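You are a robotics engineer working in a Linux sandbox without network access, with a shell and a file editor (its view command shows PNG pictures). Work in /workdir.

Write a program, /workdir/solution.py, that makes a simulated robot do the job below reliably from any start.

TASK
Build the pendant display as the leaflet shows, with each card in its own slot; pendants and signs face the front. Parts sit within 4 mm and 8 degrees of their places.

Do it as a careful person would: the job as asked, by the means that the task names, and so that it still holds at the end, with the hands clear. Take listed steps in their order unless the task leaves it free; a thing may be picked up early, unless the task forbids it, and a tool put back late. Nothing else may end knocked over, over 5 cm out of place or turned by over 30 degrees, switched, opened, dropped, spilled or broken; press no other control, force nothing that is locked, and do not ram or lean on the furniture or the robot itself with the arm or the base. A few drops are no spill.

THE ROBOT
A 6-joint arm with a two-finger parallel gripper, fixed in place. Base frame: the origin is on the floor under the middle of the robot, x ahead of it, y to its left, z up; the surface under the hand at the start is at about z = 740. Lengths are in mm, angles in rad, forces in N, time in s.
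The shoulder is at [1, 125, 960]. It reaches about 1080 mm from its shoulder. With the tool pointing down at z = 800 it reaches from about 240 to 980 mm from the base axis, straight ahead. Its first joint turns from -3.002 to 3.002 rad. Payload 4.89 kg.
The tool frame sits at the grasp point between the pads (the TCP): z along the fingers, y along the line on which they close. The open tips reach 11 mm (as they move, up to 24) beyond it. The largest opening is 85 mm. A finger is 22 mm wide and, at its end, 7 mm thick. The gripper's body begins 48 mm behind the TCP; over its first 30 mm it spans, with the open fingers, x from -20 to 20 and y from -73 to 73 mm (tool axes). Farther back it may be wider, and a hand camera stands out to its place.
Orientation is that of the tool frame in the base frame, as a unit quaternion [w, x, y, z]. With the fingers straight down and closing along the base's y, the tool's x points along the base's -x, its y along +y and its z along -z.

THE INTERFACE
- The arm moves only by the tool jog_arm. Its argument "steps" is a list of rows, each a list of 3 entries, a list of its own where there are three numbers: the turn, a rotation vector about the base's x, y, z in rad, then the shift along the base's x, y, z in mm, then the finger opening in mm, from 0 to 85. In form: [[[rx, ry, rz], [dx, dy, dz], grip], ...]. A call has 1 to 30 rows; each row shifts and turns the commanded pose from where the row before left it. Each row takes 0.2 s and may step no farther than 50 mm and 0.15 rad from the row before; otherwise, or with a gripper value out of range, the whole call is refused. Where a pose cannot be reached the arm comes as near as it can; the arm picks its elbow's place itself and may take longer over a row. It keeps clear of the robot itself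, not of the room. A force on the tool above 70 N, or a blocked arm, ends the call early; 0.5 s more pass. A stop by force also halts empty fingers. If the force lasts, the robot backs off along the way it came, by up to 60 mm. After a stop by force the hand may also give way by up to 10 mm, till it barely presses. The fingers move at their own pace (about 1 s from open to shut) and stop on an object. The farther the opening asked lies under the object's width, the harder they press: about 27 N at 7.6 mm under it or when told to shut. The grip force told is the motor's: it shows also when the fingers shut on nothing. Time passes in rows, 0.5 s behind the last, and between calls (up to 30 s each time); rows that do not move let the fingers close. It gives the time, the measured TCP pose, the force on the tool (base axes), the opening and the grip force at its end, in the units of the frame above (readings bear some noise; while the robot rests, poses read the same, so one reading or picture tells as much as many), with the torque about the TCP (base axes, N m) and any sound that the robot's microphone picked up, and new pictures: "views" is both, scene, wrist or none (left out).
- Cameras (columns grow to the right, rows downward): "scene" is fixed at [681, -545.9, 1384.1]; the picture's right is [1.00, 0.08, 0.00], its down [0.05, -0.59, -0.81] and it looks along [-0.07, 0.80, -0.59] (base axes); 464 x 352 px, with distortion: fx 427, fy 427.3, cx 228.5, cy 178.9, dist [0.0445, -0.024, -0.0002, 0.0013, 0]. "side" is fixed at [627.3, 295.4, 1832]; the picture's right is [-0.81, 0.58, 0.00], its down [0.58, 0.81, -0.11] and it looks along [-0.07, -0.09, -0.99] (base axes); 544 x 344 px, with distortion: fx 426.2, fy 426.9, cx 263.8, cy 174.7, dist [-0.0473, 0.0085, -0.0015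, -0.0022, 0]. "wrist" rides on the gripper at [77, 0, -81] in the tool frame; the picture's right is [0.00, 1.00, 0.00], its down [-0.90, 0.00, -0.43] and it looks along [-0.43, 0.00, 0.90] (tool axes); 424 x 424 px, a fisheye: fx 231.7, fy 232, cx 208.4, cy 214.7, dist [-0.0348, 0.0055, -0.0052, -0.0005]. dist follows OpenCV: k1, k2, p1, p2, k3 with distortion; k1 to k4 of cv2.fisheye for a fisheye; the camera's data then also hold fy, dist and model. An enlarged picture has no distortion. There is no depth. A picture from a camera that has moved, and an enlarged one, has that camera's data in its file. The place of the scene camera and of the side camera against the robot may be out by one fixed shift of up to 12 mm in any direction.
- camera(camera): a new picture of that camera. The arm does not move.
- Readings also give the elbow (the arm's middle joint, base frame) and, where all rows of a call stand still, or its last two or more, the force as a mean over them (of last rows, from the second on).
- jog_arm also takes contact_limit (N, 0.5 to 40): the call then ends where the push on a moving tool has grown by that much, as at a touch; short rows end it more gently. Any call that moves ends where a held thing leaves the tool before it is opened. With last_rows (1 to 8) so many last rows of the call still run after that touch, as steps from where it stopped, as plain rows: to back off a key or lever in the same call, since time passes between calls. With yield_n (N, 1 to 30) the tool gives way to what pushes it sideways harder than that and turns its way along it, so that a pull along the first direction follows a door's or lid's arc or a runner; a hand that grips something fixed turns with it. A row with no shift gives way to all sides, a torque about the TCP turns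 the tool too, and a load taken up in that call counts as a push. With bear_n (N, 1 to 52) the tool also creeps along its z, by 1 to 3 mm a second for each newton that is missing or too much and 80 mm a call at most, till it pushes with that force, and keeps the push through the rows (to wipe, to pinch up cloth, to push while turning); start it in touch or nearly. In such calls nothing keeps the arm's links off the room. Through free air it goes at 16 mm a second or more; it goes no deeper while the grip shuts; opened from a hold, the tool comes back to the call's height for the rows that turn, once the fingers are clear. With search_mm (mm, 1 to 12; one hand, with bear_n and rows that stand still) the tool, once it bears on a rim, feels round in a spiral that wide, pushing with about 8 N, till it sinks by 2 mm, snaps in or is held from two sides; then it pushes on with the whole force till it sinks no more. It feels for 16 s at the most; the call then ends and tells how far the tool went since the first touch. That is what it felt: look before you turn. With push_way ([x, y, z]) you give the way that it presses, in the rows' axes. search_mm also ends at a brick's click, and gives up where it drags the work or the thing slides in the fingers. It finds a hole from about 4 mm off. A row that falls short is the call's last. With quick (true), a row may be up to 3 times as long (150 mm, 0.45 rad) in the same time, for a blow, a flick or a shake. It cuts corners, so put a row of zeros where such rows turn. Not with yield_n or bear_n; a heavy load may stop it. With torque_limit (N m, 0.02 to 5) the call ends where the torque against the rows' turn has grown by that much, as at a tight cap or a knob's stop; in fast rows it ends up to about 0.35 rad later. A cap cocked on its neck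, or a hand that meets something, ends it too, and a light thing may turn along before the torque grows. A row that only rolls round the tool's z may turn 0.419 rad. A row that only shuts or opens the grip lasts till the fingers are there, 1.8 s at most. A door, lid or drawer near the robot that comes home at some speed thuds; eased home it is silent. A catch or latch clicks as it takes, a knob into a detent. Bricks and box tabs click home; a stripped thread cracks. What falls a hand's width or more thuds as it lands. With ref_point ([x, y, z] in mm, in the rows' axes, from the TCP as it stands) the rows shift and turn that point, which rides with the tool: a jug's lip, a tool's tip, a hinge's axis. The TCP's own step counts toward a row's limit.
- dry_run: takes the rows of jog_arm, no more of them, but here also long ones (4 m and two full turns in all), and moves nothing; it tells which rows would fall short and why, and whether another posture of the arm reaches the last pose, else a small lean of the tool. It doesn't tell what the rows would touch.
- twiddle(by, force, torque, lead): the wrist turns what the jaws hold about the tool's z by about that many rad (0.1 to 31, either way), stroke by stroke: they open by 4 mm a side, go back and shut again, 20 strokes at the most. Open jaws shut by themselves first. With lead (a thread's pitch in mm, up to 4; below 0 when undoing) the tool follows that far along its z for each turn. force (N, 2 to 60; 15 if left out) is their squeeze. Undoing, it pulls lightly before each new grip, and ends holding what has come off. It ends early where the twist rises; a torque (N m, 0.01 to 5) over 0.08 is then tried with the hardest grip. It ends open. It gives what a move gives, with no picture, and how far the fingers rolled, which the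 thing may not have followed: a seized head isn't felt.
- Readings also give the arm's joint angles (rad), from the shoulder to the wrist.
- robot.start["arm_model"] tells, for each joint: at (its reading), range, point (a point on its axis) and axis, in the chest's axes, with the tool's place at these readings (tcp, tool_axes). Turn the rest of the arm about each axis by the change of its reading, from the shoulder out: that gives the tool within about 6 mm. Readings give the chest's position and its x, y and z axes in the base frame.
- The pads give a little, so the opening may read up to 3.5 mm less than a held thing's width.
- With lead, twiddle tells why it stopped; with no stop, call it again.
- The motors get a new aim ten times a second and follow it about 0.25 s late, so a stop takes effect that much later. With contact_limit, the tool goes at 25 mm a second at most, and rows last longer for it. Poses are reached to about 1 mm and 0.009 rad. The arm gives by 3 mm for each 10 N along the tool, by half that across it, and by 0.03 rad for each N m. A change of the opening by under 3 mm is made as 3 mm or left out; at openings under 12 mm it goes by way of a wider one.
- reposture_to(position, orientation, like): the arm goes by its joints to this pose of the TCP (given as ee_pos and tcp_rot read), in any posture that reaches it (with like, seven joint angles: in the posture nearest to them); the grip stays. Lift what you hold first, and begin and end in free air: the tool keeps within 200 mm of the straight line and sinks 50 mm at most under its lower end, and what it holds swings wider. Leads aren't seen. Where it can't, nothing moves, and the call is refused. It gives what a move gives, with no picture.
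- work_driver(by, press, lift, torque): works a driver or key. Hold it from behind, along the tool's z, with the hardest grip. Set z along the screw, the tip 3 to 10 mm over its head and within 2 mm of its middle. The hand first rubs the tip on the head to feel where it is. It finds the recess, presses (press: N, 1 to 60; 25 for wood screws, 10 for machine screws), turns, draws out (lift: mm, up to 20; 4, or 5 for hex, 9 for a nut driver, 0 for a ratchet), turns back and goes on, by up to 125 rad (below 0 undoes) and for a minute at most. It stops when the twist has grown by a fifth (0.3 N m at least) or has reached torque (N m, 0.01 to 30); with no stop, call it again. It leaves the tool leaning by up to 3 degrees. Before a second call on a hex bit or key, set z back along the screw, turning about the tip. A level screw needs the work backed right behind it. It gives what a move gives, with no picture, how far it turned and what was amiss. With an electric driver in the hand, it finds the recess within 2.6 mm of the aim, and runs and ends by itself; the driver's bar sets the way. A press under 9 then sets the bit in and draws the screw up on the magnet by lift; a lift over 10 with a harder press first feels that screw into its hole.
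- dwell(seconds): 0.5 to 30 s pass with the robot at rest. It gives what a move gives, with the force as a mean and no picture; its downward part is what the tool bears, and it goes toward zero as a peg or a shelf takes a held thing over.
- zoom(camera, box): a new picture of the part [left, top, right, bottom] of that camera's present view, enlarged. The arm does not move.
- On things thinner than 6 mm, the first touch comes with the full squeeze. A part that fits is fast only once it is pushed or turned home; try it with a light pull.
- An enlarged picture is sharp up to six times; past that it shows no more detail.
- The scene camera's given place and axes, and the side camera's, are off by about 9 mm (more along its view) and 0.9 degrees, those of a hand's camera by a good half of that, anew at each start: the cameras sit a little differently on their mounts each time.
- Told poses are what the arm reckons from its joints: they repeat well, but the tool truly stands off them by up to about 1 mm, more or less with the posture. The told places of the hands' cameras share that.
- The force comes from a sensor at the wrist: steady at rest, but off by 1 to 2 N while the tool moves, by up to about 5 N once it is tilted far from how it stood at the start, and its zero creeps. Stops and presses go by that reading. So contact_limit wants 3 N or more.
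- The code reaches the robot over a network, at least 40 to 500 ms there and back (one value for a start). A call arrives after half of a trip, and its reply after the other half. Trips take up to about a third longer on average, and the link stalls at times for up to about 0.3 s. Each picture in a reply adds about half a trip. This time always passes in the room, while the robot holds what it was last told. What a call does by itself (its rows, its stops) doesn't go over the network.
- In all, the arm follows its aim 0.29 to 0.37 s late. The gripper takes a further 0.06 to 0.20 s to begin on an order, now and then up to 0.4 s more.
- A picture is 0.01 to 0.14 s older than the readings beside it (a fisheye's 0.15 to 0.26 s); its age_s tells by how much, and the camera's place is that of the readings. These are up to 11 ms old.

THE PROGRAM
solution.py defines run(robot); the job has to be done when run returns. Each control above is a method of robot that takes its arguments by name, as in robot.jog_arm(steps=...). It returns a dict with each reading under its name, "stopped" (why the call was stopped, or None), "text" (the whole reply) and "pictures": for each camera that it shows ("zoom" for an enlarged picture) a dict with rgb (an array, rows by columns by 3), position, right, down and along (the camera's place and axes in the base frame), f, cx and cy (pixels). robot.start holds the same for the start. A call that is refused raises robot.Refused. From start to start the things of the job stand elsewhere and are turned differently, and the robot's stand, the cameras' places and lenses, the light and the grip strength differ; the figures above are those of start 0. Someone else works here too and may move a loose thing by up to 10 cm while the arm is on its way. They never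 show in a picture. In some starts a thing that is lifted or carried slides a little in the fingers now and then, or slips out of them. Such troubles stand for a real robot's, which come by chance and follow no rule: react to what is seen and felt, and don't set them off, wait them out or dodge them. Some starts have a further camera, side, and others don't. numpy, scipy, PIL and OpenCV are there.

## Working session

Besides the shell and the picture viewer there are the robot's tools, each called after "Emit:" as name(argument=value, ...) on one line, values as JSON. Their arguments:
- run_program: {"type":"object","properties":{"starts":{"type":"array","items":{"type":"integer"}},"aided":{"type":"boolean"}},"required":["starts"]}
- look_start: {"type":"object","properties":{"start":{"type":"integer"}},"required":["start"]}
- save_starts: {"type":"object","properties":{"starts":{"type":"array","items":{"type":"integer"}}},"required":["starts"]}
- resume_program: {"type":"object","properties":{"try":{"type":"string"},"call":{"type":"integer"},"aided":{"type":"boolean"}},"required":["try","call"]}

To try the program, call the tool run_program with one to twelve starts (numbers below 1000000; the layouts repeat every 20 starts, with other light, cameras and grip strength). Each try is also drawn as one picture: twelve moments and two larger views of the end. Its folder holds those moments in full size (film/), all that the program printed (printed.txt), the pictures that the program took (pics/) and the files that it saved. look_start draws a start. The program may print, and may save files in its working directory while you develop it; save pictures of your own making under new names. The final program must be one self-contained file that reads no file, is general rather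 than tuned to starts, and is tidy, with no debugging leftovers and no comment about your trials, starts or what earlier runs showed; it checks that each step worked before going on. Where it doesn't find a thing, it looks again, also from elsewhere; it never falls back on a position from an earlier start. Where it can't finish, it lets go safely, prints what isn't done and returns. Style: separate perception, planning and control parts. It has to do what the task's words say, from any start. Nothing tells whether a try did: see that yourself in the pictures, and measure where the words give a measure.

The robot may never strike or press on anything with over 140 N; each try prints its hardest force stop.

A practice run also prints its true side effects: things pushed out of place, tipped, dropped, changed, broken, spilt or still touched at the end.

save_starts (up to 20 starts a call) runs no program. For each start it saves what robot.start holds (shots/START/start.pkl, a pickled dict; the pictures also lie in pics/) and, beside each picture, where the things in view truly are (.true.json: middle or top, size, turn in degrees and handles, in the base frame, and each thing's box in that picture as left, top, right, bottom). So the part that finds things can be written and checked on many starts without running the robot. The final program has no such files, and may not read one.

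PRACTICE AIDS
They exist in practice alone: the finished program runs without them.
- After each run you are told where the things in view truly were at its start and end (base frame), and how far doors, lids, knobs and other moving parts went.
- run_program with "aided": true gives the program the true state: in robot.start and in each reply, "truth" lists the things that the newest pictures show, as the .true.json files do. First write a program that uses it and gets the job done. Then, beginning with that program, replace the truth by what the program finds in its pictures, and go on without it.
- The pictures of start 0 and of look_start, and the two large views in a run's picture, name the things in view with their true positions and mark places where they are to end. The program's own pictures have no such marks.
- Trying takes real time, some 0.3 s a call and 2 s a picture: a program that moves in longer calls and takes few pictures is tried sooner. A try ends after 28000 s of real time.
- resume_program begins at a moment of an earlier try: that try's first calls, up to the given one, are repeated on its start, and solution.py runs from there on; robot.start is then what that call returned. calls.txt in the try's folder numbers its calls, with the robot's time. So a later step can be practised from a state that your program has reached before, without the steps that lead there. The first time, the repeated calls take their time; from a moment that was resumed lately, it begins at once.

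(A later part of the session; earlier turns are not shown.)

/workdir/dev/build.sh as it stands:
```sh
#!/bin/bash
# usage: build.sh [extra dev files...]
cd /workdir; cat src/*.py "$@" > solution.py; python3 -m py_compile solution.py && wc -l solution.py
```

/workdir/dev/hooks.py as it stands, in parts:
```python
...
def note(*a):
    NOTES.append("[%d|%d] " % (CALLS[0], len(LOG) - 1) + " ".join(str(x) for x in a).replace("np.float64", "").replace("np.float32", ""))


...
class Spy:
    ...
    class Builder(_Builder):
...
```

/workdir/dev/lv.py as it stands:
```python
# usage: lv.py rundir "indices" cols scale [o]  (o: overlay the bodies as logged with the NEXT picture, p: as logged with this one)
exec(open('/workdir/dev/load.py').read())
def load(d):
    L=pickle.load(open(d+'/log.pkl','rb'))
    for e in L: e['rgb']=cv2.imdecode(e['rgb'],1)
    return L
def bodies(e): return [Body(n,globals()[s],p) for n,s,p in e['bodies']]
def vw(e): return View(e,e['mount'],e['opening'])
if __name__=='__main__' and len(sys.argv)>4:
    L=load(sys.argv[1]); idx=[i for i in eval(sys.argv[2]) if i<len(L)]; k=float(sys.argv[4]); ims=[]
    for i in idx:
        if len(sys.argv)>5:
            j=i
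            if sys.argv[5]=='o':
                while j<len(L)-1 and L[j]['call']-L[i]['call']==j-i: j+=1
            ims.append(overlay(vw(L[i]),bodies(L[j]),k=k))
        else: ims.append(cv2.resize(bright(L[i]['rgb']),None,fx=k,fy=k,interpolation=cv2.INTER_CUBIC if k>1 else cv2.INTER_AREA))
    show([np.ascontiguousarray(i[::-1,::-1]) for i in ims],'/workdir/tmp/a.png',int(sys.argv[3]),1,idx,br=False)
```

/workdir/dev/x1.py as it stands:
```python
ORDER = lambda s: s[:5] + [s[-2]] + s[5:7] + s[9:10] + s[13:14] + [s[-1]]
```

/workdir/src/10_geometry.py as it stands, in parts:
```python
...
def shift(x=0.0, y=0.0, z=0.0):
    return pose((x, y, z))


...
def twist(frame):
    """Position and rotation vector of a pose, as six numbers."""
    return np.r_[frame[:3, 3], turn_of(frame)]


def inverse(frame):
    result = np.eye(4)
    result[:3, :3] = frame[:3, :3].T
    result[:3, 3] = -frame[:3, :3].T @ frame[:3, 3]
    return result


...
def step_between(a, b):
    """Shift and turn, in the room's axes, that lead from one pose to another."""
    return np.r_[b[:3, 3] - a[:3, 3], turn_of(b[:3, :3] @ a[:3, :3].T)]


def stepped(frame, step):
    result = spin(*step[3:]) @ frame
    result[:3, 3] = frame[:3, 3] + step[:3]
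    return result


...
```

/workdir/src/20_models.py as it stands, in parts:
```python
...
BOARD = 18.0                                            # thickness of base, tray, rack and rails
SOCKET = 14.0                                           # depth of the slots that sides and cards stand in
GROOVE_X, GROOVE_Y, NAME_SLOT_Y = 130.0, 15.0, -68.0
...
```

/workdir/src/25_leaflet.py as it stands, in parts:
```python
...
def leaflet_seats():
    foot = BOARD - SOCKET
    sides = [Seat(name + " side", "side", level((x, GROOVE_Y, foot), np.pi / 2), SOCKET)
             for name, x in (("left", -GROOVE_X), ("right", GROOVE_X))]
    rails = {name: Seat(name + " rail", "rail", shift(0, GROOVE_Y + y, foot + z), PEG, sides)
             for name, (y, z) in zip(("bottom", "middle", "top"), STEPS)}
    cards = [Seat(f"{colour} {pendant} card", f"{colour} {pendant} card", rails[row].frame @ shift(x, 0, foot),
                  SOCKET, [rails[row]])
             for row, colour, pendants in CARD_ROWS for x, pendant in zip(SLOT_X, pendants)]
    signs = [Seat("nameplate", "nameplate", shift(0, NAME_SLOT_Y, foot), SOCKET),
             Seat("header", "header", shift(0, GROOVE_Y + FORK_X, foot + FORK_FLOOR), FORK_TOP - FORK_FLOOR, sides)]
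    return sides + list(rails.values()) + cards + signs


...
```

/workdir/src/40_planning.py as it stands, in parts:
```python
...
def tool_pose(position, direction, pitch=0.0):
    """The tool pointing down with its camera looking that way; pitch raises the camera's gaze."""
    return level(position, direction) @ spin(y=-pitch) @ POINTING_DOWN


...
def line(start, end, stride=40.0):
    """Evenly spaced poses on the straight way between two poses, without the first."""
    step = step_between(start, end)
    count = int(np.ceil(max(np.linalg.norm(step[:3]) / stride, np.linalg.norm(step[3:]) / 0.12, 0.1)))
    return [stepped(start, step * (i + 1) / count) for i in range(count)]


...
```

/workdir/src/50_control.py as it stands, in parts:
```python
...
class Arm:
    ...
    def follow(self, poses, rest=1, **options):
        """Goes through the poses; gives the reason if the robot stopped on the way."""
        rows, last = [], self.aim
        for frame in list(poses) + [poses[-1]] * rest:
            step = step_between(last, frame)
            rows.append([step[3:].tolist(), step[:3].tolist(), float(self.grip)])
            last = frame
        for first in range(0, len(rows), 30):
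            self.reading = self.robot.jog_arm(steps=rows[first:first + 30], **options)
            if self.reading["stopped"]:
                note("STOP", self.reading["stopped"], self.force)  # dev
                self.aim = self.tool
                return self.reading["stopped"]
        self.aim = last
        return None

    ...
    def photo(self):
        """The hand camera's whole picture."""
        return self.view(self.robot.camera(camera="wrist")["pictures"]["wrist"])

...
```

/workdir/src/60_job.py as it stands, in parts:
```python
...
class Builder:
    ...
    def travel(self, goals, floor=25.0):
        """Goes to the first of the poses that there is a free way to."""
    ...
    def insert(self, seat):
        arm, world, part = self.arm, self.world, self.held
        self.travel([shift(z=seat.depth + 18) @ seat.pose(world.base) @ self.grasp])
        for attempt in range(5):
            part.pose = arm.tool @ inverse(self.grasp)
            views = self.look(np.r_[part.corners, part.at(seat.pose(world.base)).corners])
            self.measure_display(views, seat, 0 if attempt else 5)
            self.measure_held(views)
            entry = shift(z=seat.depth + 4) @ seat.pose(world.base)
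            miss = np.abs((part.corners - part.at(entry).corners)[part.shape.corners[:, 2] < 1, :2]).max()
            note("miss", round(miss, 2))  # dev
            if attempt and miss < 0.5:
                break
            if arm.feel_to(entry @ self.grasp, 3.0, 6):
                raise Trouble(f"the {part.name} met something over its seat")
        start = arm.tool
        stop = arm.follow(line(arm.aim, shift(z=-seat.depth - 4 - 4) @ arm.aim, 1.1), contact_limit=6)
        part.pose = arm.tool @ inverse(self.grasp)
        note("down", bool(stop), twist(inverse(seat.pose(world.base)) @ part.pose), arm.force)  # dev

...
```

View /workdir/tmp/a.png

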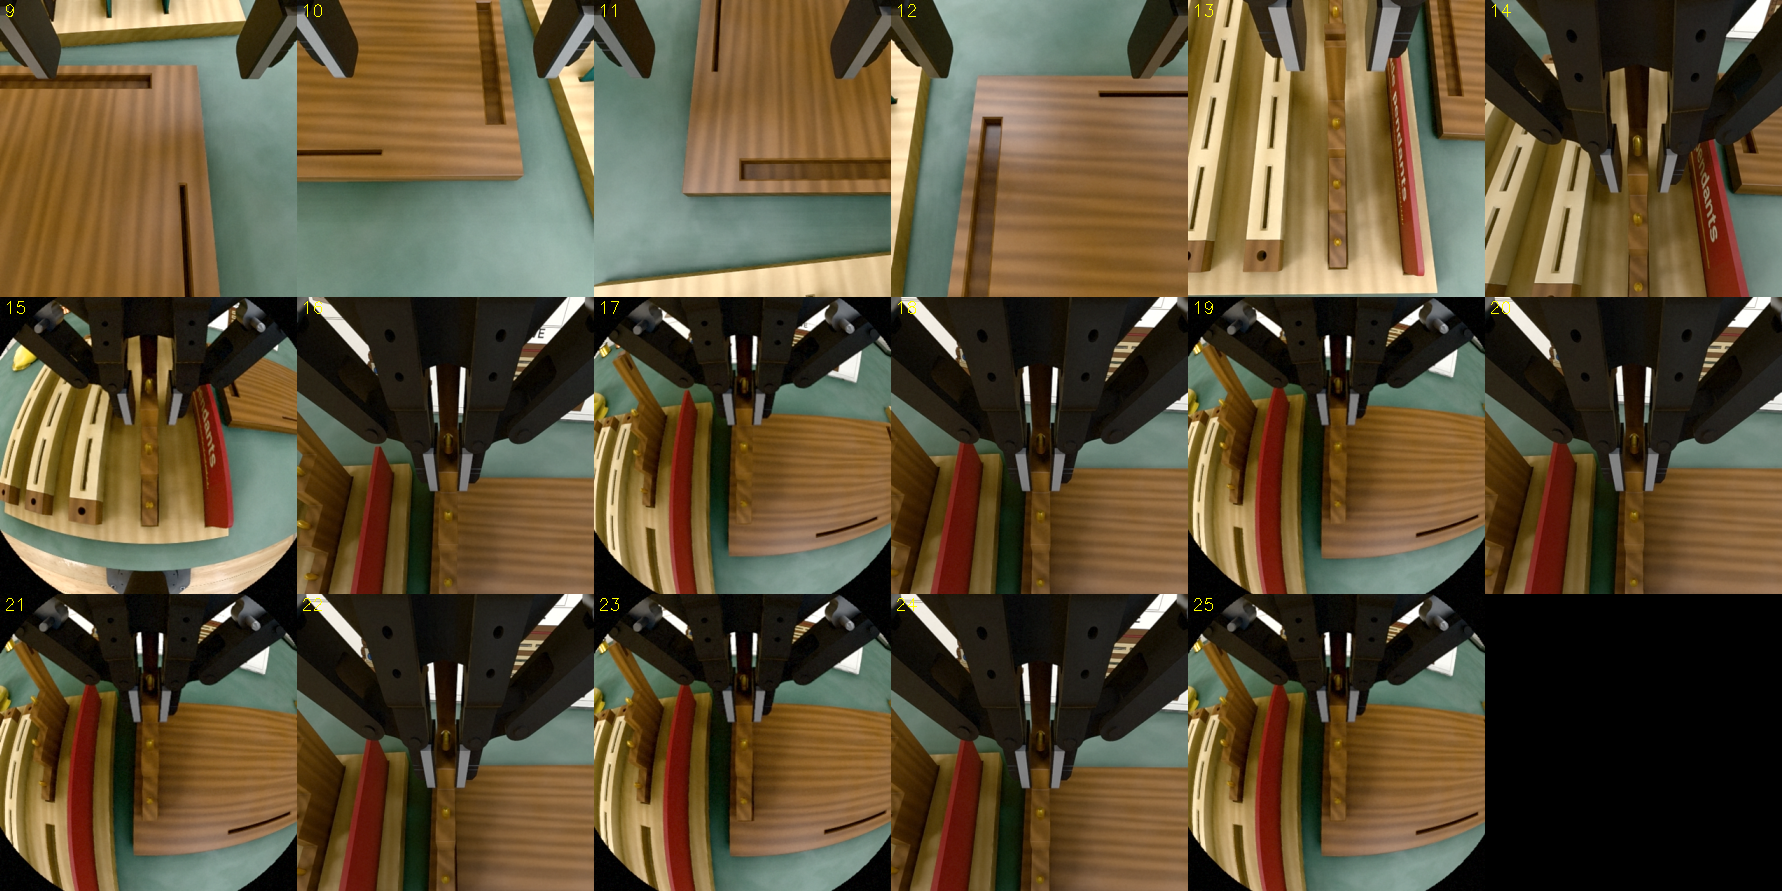

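View /workdir/runs/007_start1/film.png

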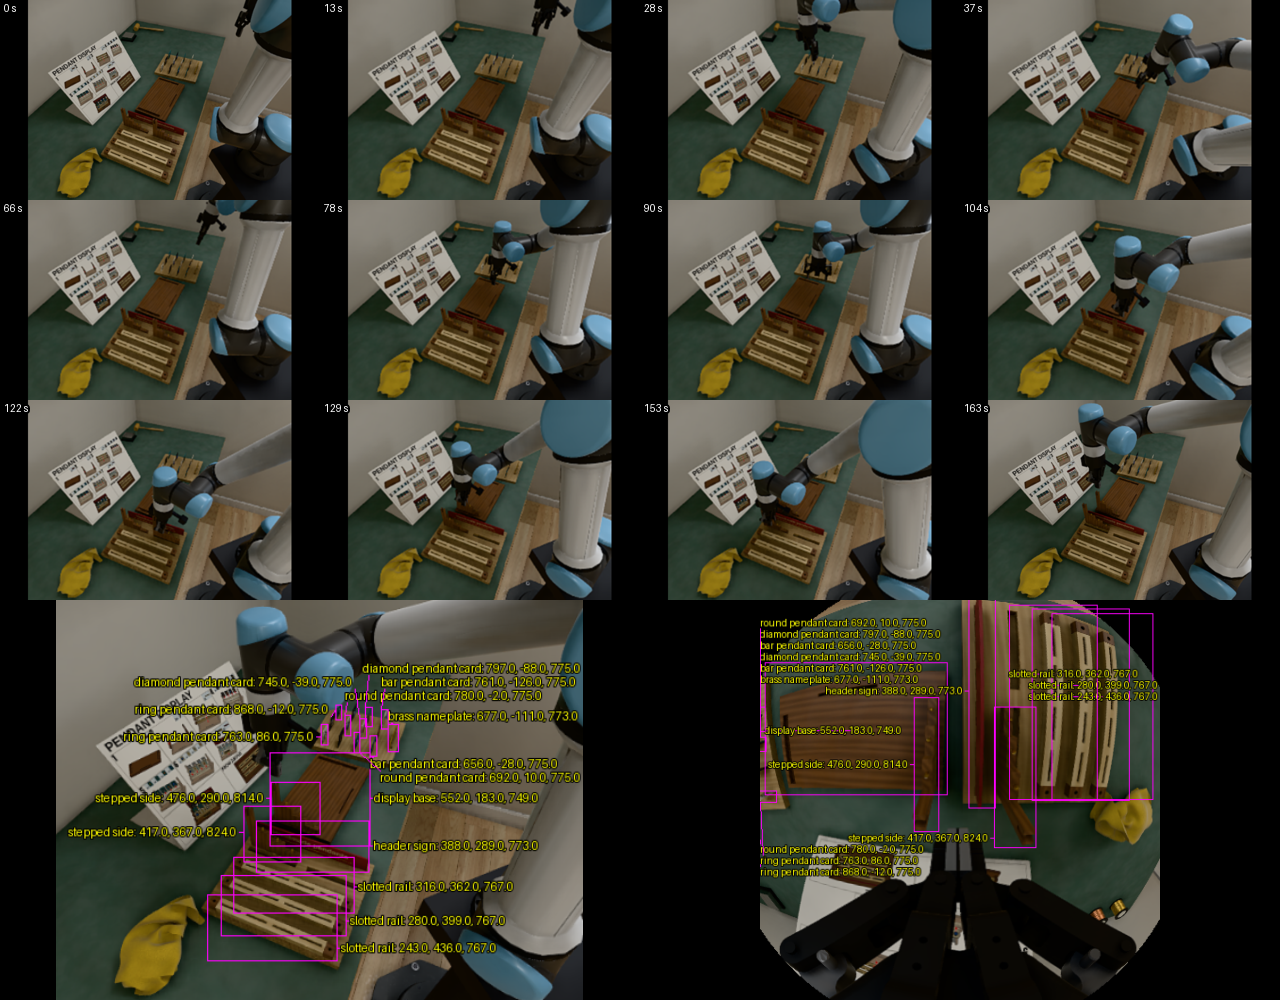

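```bash
cd /workdir && tail -8 runs/007_start1/calls.txt; ls runs/007_start1 runs/007_start1/film; ls runs/007_start1/pics | tail -3
```

```text
60 152.7 s jog_arm
61 153.7 s jog_arm
62 153.9 s zoom
63 154.1 s camera
64 155.4 s jog_arm
65 157.5 s jog_arm
66 160.7 s jog_arm
67 163.1 s jog_arm
runs/007_start1:
calls.txt
film
film.png
log.pkl
notes.txt
pics
printed.txt
solution.py

runs/007_start1/film:
00_0s.png
01_13s.png
02_28s.png
03_37s.png
04_66s.png
05_78s.png
06_90s.png
07_104s.png
08_122s.png
09_129s.png
10_153s.png
11_163s.png
080_zoom.png
081_wrist.json
081_wrist.png
```

```bash
cd /workdir && python3 - <<'E'
s=open('src/20_models.py').read()
s=s.replace("SOCKET = 14.0                                           # depth of the slots that sides and cards stand in","GROOVE, NAME_SLOT, SOCKET = 10.0, 10.0, 14.0             # depths: for the sides, the nameplate, the cards")
open('src/20_models.py','w').write(s)
s=open('src/25_leaflet.py').read()
s=s.replace("foot = BOARD - SOCKET","foot = BOARD - GROOVE").replace("np.pi / 2), SOCKET)","np.pi / 2), GROOVE)").replace("shift(x, 0, foot),","shift(x, 0, BOARD - SOCKET),").replace("shift(0, NAME_SLOT_Y, foot), SOCKET)","shift(0, NAME_SLOT_Y, BOARD - NAME_SLOT), NAME_SLOT)")
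open('src/25_leaflet.py','w').write(s)
s=open('src/60_job.py').read()
s=s.replace('''            note("miss", round(miss, 2))  # dev''','''            note("miss", round(miss, 2), twist(inverse(entry) @ part.pose), "arm", twist(self.grasp @ inverse(arm.aim) @ arm.tool @ inverse(self.grasp)))  # dev''')
s=s.replace("for attempt in range(5):","for attempt in range(4):").replace("shift(z=-seat.depth - 4 - 4) @ arm.aim, 1.1)","shift(z=-seat.depth - 4 - 9) @ arm.aim, 1.25)")
open('src/60_job.py','w').write(s)
E
dev/build.sh dev/hooks.py dev/x1.py
```

```text
1388 solution.py
```

Emit:
run_program(starts=[4], aided=true)

```text
start 4: the program ran to its end; ended at 340 s after 196 calls; force stops 0; side effects: fd black diamond is still touched; picture: runs/008_start4/film.png
truly, at the start (base frame, mm): display base middle [490.0, 184.0, 749.0], turned -36.0 degrees; stepped side middle [252.0, 291.0, 810.0], turned -45.0 degrees; stepped side middle [359.0, 399.0, 810.0], turned -45.0 degrees; slotted rail middle [195.0, 455.0, 767.0], turned 45.0 degrees; slotted rail middle [232.0, 419.0, 767.0], turned 45.0 degrees; slotted rail middle [269.0, 382.0, 767.0], turned 45.0 degrees; header sign middle [341.0, 310.0, 773.0], turned -135.0 degrees; brass nameplate middle [626.0, -101.0, 773.0], turned -43.0 degrees; round pendant card middle [728.0, 9.0, 775.0], turned -43.0 degrees; bar pendant card middle [711.0, -116.0, 775.0], turned -43.0 degrees; ring pendant card middle [711.0, 96.0, 775.0], turned -43.0 degrees; diamond pendant card middle [693.0, -29.0, 775.0], turned -43.0 degrees; bar pendant card middle [605.0, -18.0, 775.0], turned -43.0 degrees; ring pendant card middle [817.0, -1.0, 775.0], turned -43.0 degrees; diamond pendant card middle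 [746.0, -78.0, 775.0], turned -43.0 degrees; round pendant card middle [640.0, 20.0, 775.0], turned -43.0 degrees
truly, at the end (base frame, mm): display base middle [490.0, 184.0, 749.0], turned -36.0 degrees; stepped side middle [393.0, 272.0, 814.0], turned -36.0 degrees; stepped side middle [604.0, 119.0, 814.0], turned -36.0 degrees; slotted rail middle [492.0, 187.0, 803.0], turned -36.0 degrees; slotted rail middle [471.0, 159.0, 781.0], turned -36.0 degrees; slotted rail middle [514.0, 216.0, 825.0], turned -36.0 degrees; header sign middle [341.0, 310.0, 773.0], turned -135.0 degrees; brass nameplate middle [450.0, 129.0, 764.0], turned -36.0 degrees; round pendant card middle [726.0, 8.0, 775.0], turned -43.0 degrees; bar pendant card middle [709.0, -117.0, 775.0], turned -43.0 degrees; ring pendant card middle [709.0, 95.0, 775.0], turned -43.0 degrees; diamond pendant card middle [692.0, -30.0, 775.0], turned -43.0 degrees; bar pendant card middle [604.0, -20.0, 775.0], turned -43.0 degrees; ring pendant card middle [815.0, -2.0, 775.0], turned -43.0 degrees; diamond pendant card middle [745.0, -79.0, 775.0], turned -43.0 degrees; round pendant card middle [638.0, 18.0, 775.0], turned -43.0 degrees
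CRASH Trouble('the black diamond card met something over its seat')
```

```bash
cd /workdir && sed -i 's/note("STOP", self.reading\["stopped"\], self.force)/note("STOP", self.reading["stopped"][:58], self.force)/' src/50_control.py; grep -v "rail?\|TEXT \[\]\|display" runs/008_start4/notes.txt | cut -c1-150 | sed 's/  */ /g;s/0\. /0 /g;s/-0 /0 /g' | tail -n +8 | head -130 | grep -v "STOP"
```

```text
[27|12] mount [-0.607 5.94 5.524 -0.003 -0.006 0 ] [(0.9), (0.84), (0.95), (0.88), (0.86), (0.71), (0.81)]
[30|13] pick side 0.81 [-0.277 0.093 -0.317 0 0 0.002]
[34|15] pick side 0.78 [ 0.432 -0.532 -0.12 0 -0.001 0.001]
[36|15] grip 11.9 [-0.2 0.2 0.1]
[40|17] held 0.66 [ 0.28 -0.11 0.407 0 0.004 0.001]
[40|17] miss 0.8 [ 0.576 -0.571 14.505 -0.004 0.007 0 ] arm [-0.075 -0.528 -0.308 -0.003 0.003 -0.003]
[43|19] held 0.76 [ 0.176 0.035 -0.611 0 -0.004 0 ]
[43|19] miss 0.36 [ 0.029 0.45 -0.838 0.001 -0.004 0 ] arm [ 0.075 0.234 -0.375 0 0 0 ]
[44|19] down True [-0.035 0.289 0.18 -0.001 -0.004 0.002] [-0.7 0.1 3.9]
[47|20] SEATED left side 0.89 [-0.391 0.771 0.009 0.001 0 -0.002]
[49|21] pick side 0.77 [-0.501 0.018 -0.164 0 -0.001 0.012]
[53|23] pick side 0.74 [ 0.746 0.186 -0.132 0 0 -0.011]
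[55|23] grip 11.9 [-0.3 0.3 0.1]
[59|25] held 0.64 [-1.018 -0.208 0.761 -0.001 0.012 0.003]
[59|25] miss 2.19 [-1.819 -0.968 14.805 -0.006 0.013 -0.004] arm [-0.265 -0.526 0.281 -0.006 0.001 -0.003]
[62|27] held 0.75 [ 0.878 0.022 -0.24 0 -0.014 0 ]
[62|27] miss 1.18 [ 1.166 -0.308 -0.114 0.001 -0.017 0.004] arm [ 0.428 -0.208 0.201 0.002 -0.003 0.005]
[65|29] held 0.76 [-1.05 0.026 0.296 0.001 0.018 0 ]
[65|29] miss 1.89 [-1.52 0.825 0.504 0.002 0.021 -0.006] arm [-0.541 0.725 0.054 0.002 0.002 -0.005]
[68|31] held 0.76 [ 1.06 -0.021 -0.174 0 -0.019 0 ]
[68|31] miss 1.01 [ 1.105 -0.255 -0.022 0.002 -0.018 0.003] arm [ 0.182 -0.168 0.225 0.002 0.001 0.003]
[70|31] down True [ 0.074 0.038 0.761 -0.004 -0.004 0.003] [-0.1 0 0.2]
[73|32] SEATED right side 0.88 [-0.098 -0.205 -0.053 0 0 -0.003]
[76|34] pick rail 0.93 [-0.07 -0.496 -0.042 0 -0.001 0.003]
[79|36] pick rail 0.94 [-0.122 -0.207 -0.229 0 -0.001 0 ]
[81|36] grip 24.0 [-0.3 -0.2 -0.2]
[85|38] held 0.97 [-0.346 -0.161 -0.13 0 -0.007 0.002]
[85|38] miss 1.85 [-0.496 -0.831 15.593 0.006 -0.012 0.011] arm [-0.031 -0.678 1.245 0.006 -0.006 0.005]
[88|40] held 0.97 [ 0.029 0.021 0.022 0 0 0 ]
[88|40] miss 0.68 [-0.033 0.606 -0.319 -0.002 0.005 0.001] arm [-0.147 0.57 -0.572 -0.002 0.004 0.002]
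[91|42] held 0.97 [-0.045 -0.042 -0.002 0 0 0 ]
[91|42] miss 1.25 [-0.286 -0.628 -0.347 0.001 -0.003 -0.007] arm [-0.139 -0.762 -0.139 0.001 -0.003 -0.008]
[94|44] held 0.97 [-0.013 0.001 -0.006 0 0 0 ]
[94|44] miss 0.69 [ 0.404 -0.249 0.375 -0.003 0.005 0.002] arm [ 0.324 -0.284 0.486 -0.003 0.004 0.002]
[96|44] down True [-0.002 0.951 0.269 0 -0.005 0.002] [ 0.4 -0.1 0.2]
[100|46] SEATED bottom rail 0.95 [-0.067 0.745 -0.002 0 -0.001 0.001]
[103|48] pick rail 0.92 [-0.513 -0.529 0.198 0 0 0.004]
[106|50] pick rail 0.93 [ 0.478 -0.368 -0.001 0 -0.001 0 ]
[108|50] grip 24.0 [ 1.3 0.3 -0.5]
[112|52] held 0.97 [-0.342 -0.134 0.33 0 -0.003 0.001]
[112|52] miss 1.67 [-1.37 -0.936 13.599 0.002 0.001 0 ] arm [-0.967 -0.911 -1.038 0.001 0.003 -0.001]
[115|54] held 0.97 [-0.055 -0.03 0.108 0 0.001 0 ]
[115|54] miss 0.39 [-0.227 -0.293 0.508 0.001 0.002 0 ] arm [-0.129 -0.307 0.693 0.001 0.001 0 ]
[116|54] down True [-0.002 -0.307 0.406 -0.001 -0.003 0 ] [-0.2 0.6 -0.6]
[120|56] SEATED middle rail 0.93 [ 0.26 -0.04 -0.004 0 -0.001 -0.001]
[123|58] pick rail 0.9 [-0.328 -0.299 -0.349 0 -0.002 0.003]
[126|60] pick rail 0.9 [ 0.317 -0.179 0.056 0 -0.001 0 ]
[128|60] grip 24.0 [-0.2 0.8 -0.6]
[132|62] held 0.97 [-0.316 -0.181 0.655 0 -0.004 -0.004]
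[132|62] miss 0.18 [ 0.018 0.103 14.966 -0.001 -0.006 0.001] arm [ 0.535 0.46 -0.062 -0.001 -0.002 0.004]
[135|64] held 0.97 [-0.006 0.005 -0.001 0 0 0 ]
[135|64] miss 1.15 [-0.043 0.245 -0.148 -0.005 0.002 -0.008] arm [-0.396 -0.146 0.243 -0.005 0.002 -0.008]
[138|66] held 0.96 [ 0.02 0.002 -0.013 0 0.001 0 ]
[138|66] miss 0.61 [ 0.243 -0.432 -0.482 0.003 0.006 0.001] arm [ 0.333 -0.289 -0.706 0.003 0.006 0.001]
[141|68] held 0.97 [ 0.018 -0.058 0.018 0 0 0 ]
[141|68] miss 0.53 [ 0.096 0.614 0.247 -0.001 -0.006 0.001] arm [ 0.083 0.839 0.211 -0.001 -0.005 0.001]
[143|68] down True [ 0.446 0.357 0.248 0.008 -0.001 0.001] [-0.1 0.9 0.2]
[147|70] SEATED top rail 0.92 [ 0.161 -0.297 0.158 0 0 0.001]
[149|71] pick nameplate 0.9 [ 1.215 -0.618 0.094 -0.066 0 0.01 ]
[151|72] pick nameplate 0.9 [-0.034 -0.157 0.09 -0.002 -0.001 -0.001]
[153|72] grip 2.7 [ 0 0.4 -0.8]
[156|73] held 0.82 [-1.515 -0.121 1.183 0 -0.001 0 ]
[156|73] miss 1.99 [-2.094 -0.109 15.105 0 -0.004 -0.007] arm [-0.9 0.203 0.327 0 -0.003 -0.007]
[158|74] held 0.87 [-0.125 -0.02 0.192 0 0.001 0 ]
[158|74] miss 0.18 [ 0.081 0.1 -0.067 -0.001 -0.002 0.002] arm [ 0.468 -0.205 -0.126 0 -0.003 0.002]
[159|74] down True [ 0.419 0.008 0.536 -0.001 0 0.002] [0.3 0.1 1.1]
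[162|75] SEATED nameplate 0.94 [ 0.715 0.547 -0.001 0.001 0 0.003]
[164|76] pick black ring card 0.81 [ 1.895 1.45 -0.035 0.025 0 0.004]
[166|77] pick black ring card 0.81 [-1.027 0.633 -0.07 0.005 0 -0.001]
[168|77] grip 1.9 [ 0.2 0.7 -0.3]
[171|78] held 0.91 [-1.566 -0.086 0.973 0.003 -0.013 -0.002]
[171|78] miss 0.75 [-0.74 -0.236 15.418 0.005 -0.01 0.001] arm [-0.414 -0.457 0.914 0.002 0.003 0.004]
[173|79] held 0.83 [-1.72 -0.024 0.943 0 -0.001 0 ]
[173|79] miss 1.07 [-1.291 -0.022 0.089 0 -0.003 -0.001] arm [ 0.498 0.056 -0.506 0 -0.001 0.001]
[175|80] held 0.88 [-2.832 0.603 0.918 0.008 -0.003 0.004]
[175|80] miss 2.23 [-2.782 0.109 1.074 0.008 -0.006 0.003] arm [ 0.225 -0.423 0.087 0 -0.003 -0.001]
[177|81] held 0.86 [-3.081 0.221 0.349 0.002 -0.008 0.001]
[177|81] miss 2.14 [-2.753 0.258 0.369 -0.001 -0.009 0.004] arm [ 0.192 0.363 0.089 -0.003 -0.001 0.003]
[179|81] down True [ 0.319 0.385 15.945 -0.005 -0.002 -0.004] [ 0 1.6 -0.1]
[182|82] SEATED black ring card 0.72 [-2.644 -2.201 0.021 -0.027 0 0.02 ]
[184|83] pick black diamond card 0.64 [ 0.463 -0.546 -0.022 -0.004 0 0.002]
[186|84] pick black diamond card 0.6 [ 0.601 0.023 0.005 0 0 0.005]
[188|84] grip 1.9 [ 3.5 2.7 -0.1]
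[191|85] held 0.8 [-5.831 -0.729 0.729 -0.007 -0.074 0.003]
[191|85] miss 6.0 [-7.494 0.197 15.16 -0.007 -0.071 0.006] arm [-0.794 0.43 0.239 0 0.003 0.002]
[193|86] held 0.62 [-2.791 -0.633 2.563 -0.007 -0.039 0.002]
[193|86] miss 2.27 [-2.574 -0.166 1.496 -0.005 -0.04 -0.005] arm [ 0.109 0.639 -1.124 0.002 -0.001 -0.007]
[195|87] held 0.63 [-0.72 -0.157 1.545 -0.002 -0.017 0.001]
[195|87] miss 0.71 [-0.597 -0.268 1.956 0 -0.016 0.005] arm [ 0.24 -0.006 0.602 0.002 0.001 0.004]
[196|87] CRASH Traceback (most recent call last):
 File "solution.py", line 1382, in run
 _run(spy)
 ~~~~^^^^^
 File "solution.py", line 1335, in run
 builder.fill(seat)
 ~~~~~~~~~~~~^^^^^^
 File "solution.py", line 1323, in fill
 self.insert(seat)
 ~~~~~~~~~~~^^^^^^
 File "solution.py", line 1304, in insert
 raise Trouble(f"the {part.name} met something over its seat")
<run_path>.Trouble: the black diamond card met something over its seat
```

```bash
cd /workdir && python3 dev/lv.py runs/008_start4 "[76,77,78,79,82,83,84,85]" 4 1
```

```text
(no output)
```

View /workdir/tmp/a.png

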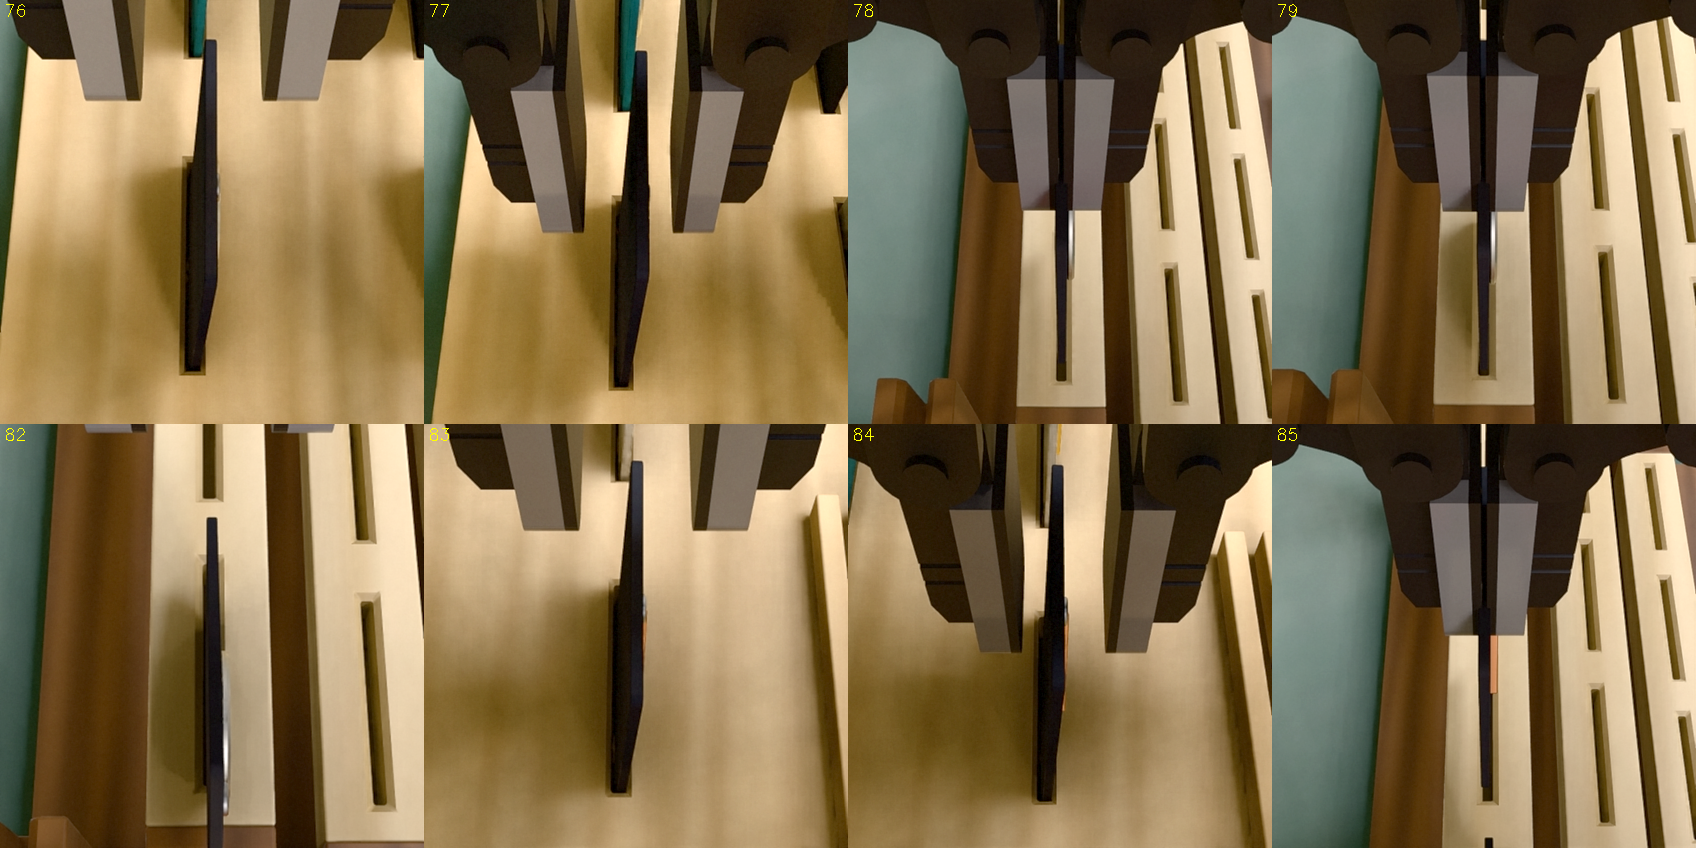

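```bash
cd /workdir && cat > dev/x2.py <<'E'
def _run(robot):
    b=Builder(robot); arm=b.arm
    b.travel([tool_pose((520,200,1040),0.7)],floor=200)
    def rd(tag):
        arm.photo() if tag else None
        note(tag,step_between(arm.aim,arm.tool)*[1,1,1,1000,1000,1000])
    rd('p')
    for st in ([0,.3,0,0,0,.0015],[0,-.3,0,0,0,-.0015]):
        for i in range(7):
            arm.follow([stepped(arm.aim,np.array(st))]); rd('s')
    for i in range(3):
        arm.follow([arm.aim]); rd('still')
    for i in range(4):
        a=arm.aim; arm.follow(line(a,shift(z=12)@a,4)+line(shift(z=12)@a,a,4)); rd('updown')
    for i in range(4):
        a=arm.aim; c=stepped(a,np.array([3,3,8,.012,.012,.012])); arm.follow(line(a,c,4)+line(c,a,2),contact_limit=6); rd('detour')
E
dev/build.sh dev/hooks.py dev/x2.py
```

```text
1403 solution.py
```

Emit:
run_program(starts=[4], aided=true)

```text
start 4: the program ran to its end; ended at 42 s after 52 calls; force stops 0; side effects: none; picture: runs/009_start4/film.png
truly, at the start (base frame, mm): display base middle [490.0, 184.0, 749.0], turned -36.0 degrees; stepped side middle [252.0, 291.0, 810.0], turned -45.0 degrees; stepped side middle [359.0, 399.0, 810.0], turned -45.0 degrees; slotted rail middle [195.0, 455.0, 767.0], turned 45.0 degrees; slotted rail middle [232.0, 419.0, 767.0], turned 45.0 degrees; slotted rail middle [269.0, 382.0, 767.0], turned 45.0 degrees; header sign middle [341.0, 310.0, 773.0], turned -135.0 degrees; brass nameplate middle [626.0, -101.0, 773.0], turned -43.0 degrees; round pendant card middle [728.0, 9.0, 775.0], turned -43.0 degrees; bar pendant card middle [711.0, -116.0, 775.0], turned -43.0 degrees; ring pendant card middle [711.0, 96.0, 775.0], turned -43.0 degrees;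 diamond pendant card middle [693.0, -29.0, 775.0], turned -43.0 degrees; bar pendant card middle [605.0, -18.0, 775.0], turned -43.0 degrees; ring pendant card middle [817.0, -1.0, 775.0], turned -43.0 degrees; diamond pendant card middle [746.0, -78.0, 775.0], turned -43.0 degrees; round pendant card middle [640.0, 20.0, 775.0], turned -43.0 degrees
truly, at the end (base frame, mm): display base middle [490.0, 184.0, 749.0], turned -36.0 degrees; stepped side middle [252.0, 291.0, 810.0], turned -45.0 degrees; stepped side middle [359.0, 399.0, 810.0], turned -45.0 degrees; slotted rail middle [195.0, 455.0, 767.0], turned 45.0 degrees; slotted rail middle [232.0, 419.0, 767.0], turned 45.0 degrees; slotted rail middle [269.0, 382.0, 767.0], turned 45.0 degrees; header sign middle [341.0, 310.0, 773.0], turned -135.0 degrees; brass nameplate middle [626.0, -101.0, 773.0], turned -43.0 degrees; round pendant card middle [728.0, 9.0, 775.0], turned -43.0 degrees; bar pendant card middle [711.0, -116.0, 775.0], turned -43.0 degrees; ring pendant card middle [711.0, 96.0, 775.0], turned -43.0 degrees; diamond pendant card middle [693.0, -29.0, 775.0], turned -43.0 degrees; bar pendant card middle [605.0, -18.0, 775.0], turned -43.0 degrees; ring pendant card middle [817.0, -1.0, 775.0], turned -43.0 degrees; diamond pendant card middle [746.0, -78.0, 775.0], turned -43.0 degrees; round pendant card middle [640.0, 20.0, 775.0], turned -43.0 degrees
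```

```bash
cd /workdir && cat runs/009_start4/notes.txt | sed 's/\(\.[0-9][0-9]\)[0-9]/\1/g;s/  */ /g'
```

```text
[2|0] p [-0.08 0.44 0.26 4.05 -2.81 0.11]
[4|1] s [-0.08 0.02 0.26 3.94 -2.78 -1.47 ]
[6|2] s [-0.07 -0.27 0.26 3.94 -2.78 -3.00]
[8|3] s [-0.07 0.31 0.25 4.02 -2.68 -4.80]
[10|4] s [ 0.2 0.33 0.46 3.91 -2.89 2.62]
[12|5] s [ 0.21 0.01 0.46 3.85 -2.95 0.95]
[14|6] s [ 0.18 0.41 0.24 3.88 -2.47 -0.66]
[16|7] s [ 0.08 0.01 0.34 3.96 -2.55 -2.16]
[18|8] s [ 0.08 0.31 0.24 3.91 -2.55 -0.69]
[20|9] s [ 0.00 -0.27 0.46 4.16 -2.68 0.74]
[22|10] s [-0.00 0.12 0.46 4.08 -2.67 2.26]
[24|11] s [-0.00 0.41 0.45 4.01 -2.67 3.76]
[26|12] s [-0.00 0.72 0.46 4.07 -2.68 5.26]
[28|13] s [-0.04 -0.08 0.47 3.97 -3.01 -1.80]
[30|14] s [-0.04 0.21 0.47 3.93 -3.07 -0.27]
[32|15] still [-0.04 0.21 0.47 3.93 -3.07 -0.27]
[34|16] still [-0.04 0.20 0.47 3.91 -3.05 -0.27]
[36|17] still [-0.04 0.21 0.47 3.93 -3.07 -0.27]
[38|18] updown [ 0.07 0.11 0.19 3.93 -3.28 -0.20]
[40|19] updown [-0.13 0.11 0.28 3.96 -3.15 -0.29 ]
[42|20] updown [ 0.36 -0.08 0.18 3.96 -3.15 -0.29 ]
[44|21] updown [ 0.16 -0.08 0.18 3.96 -3.15 -0.29 ]
[46|22] detour [ 0.03 0.37 0.64 2.99 -3.39 -1.33]
[48|23] detour [ 0.05 0.05 0.68 2.50 -2.63 -0.92 ]
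[50|24] detour [-0.21 0.11 1.01 2.60 0.34 1.58]
[52|25] detour [-0.03 0.11 0.79 2.57 0.51 1.71]
```

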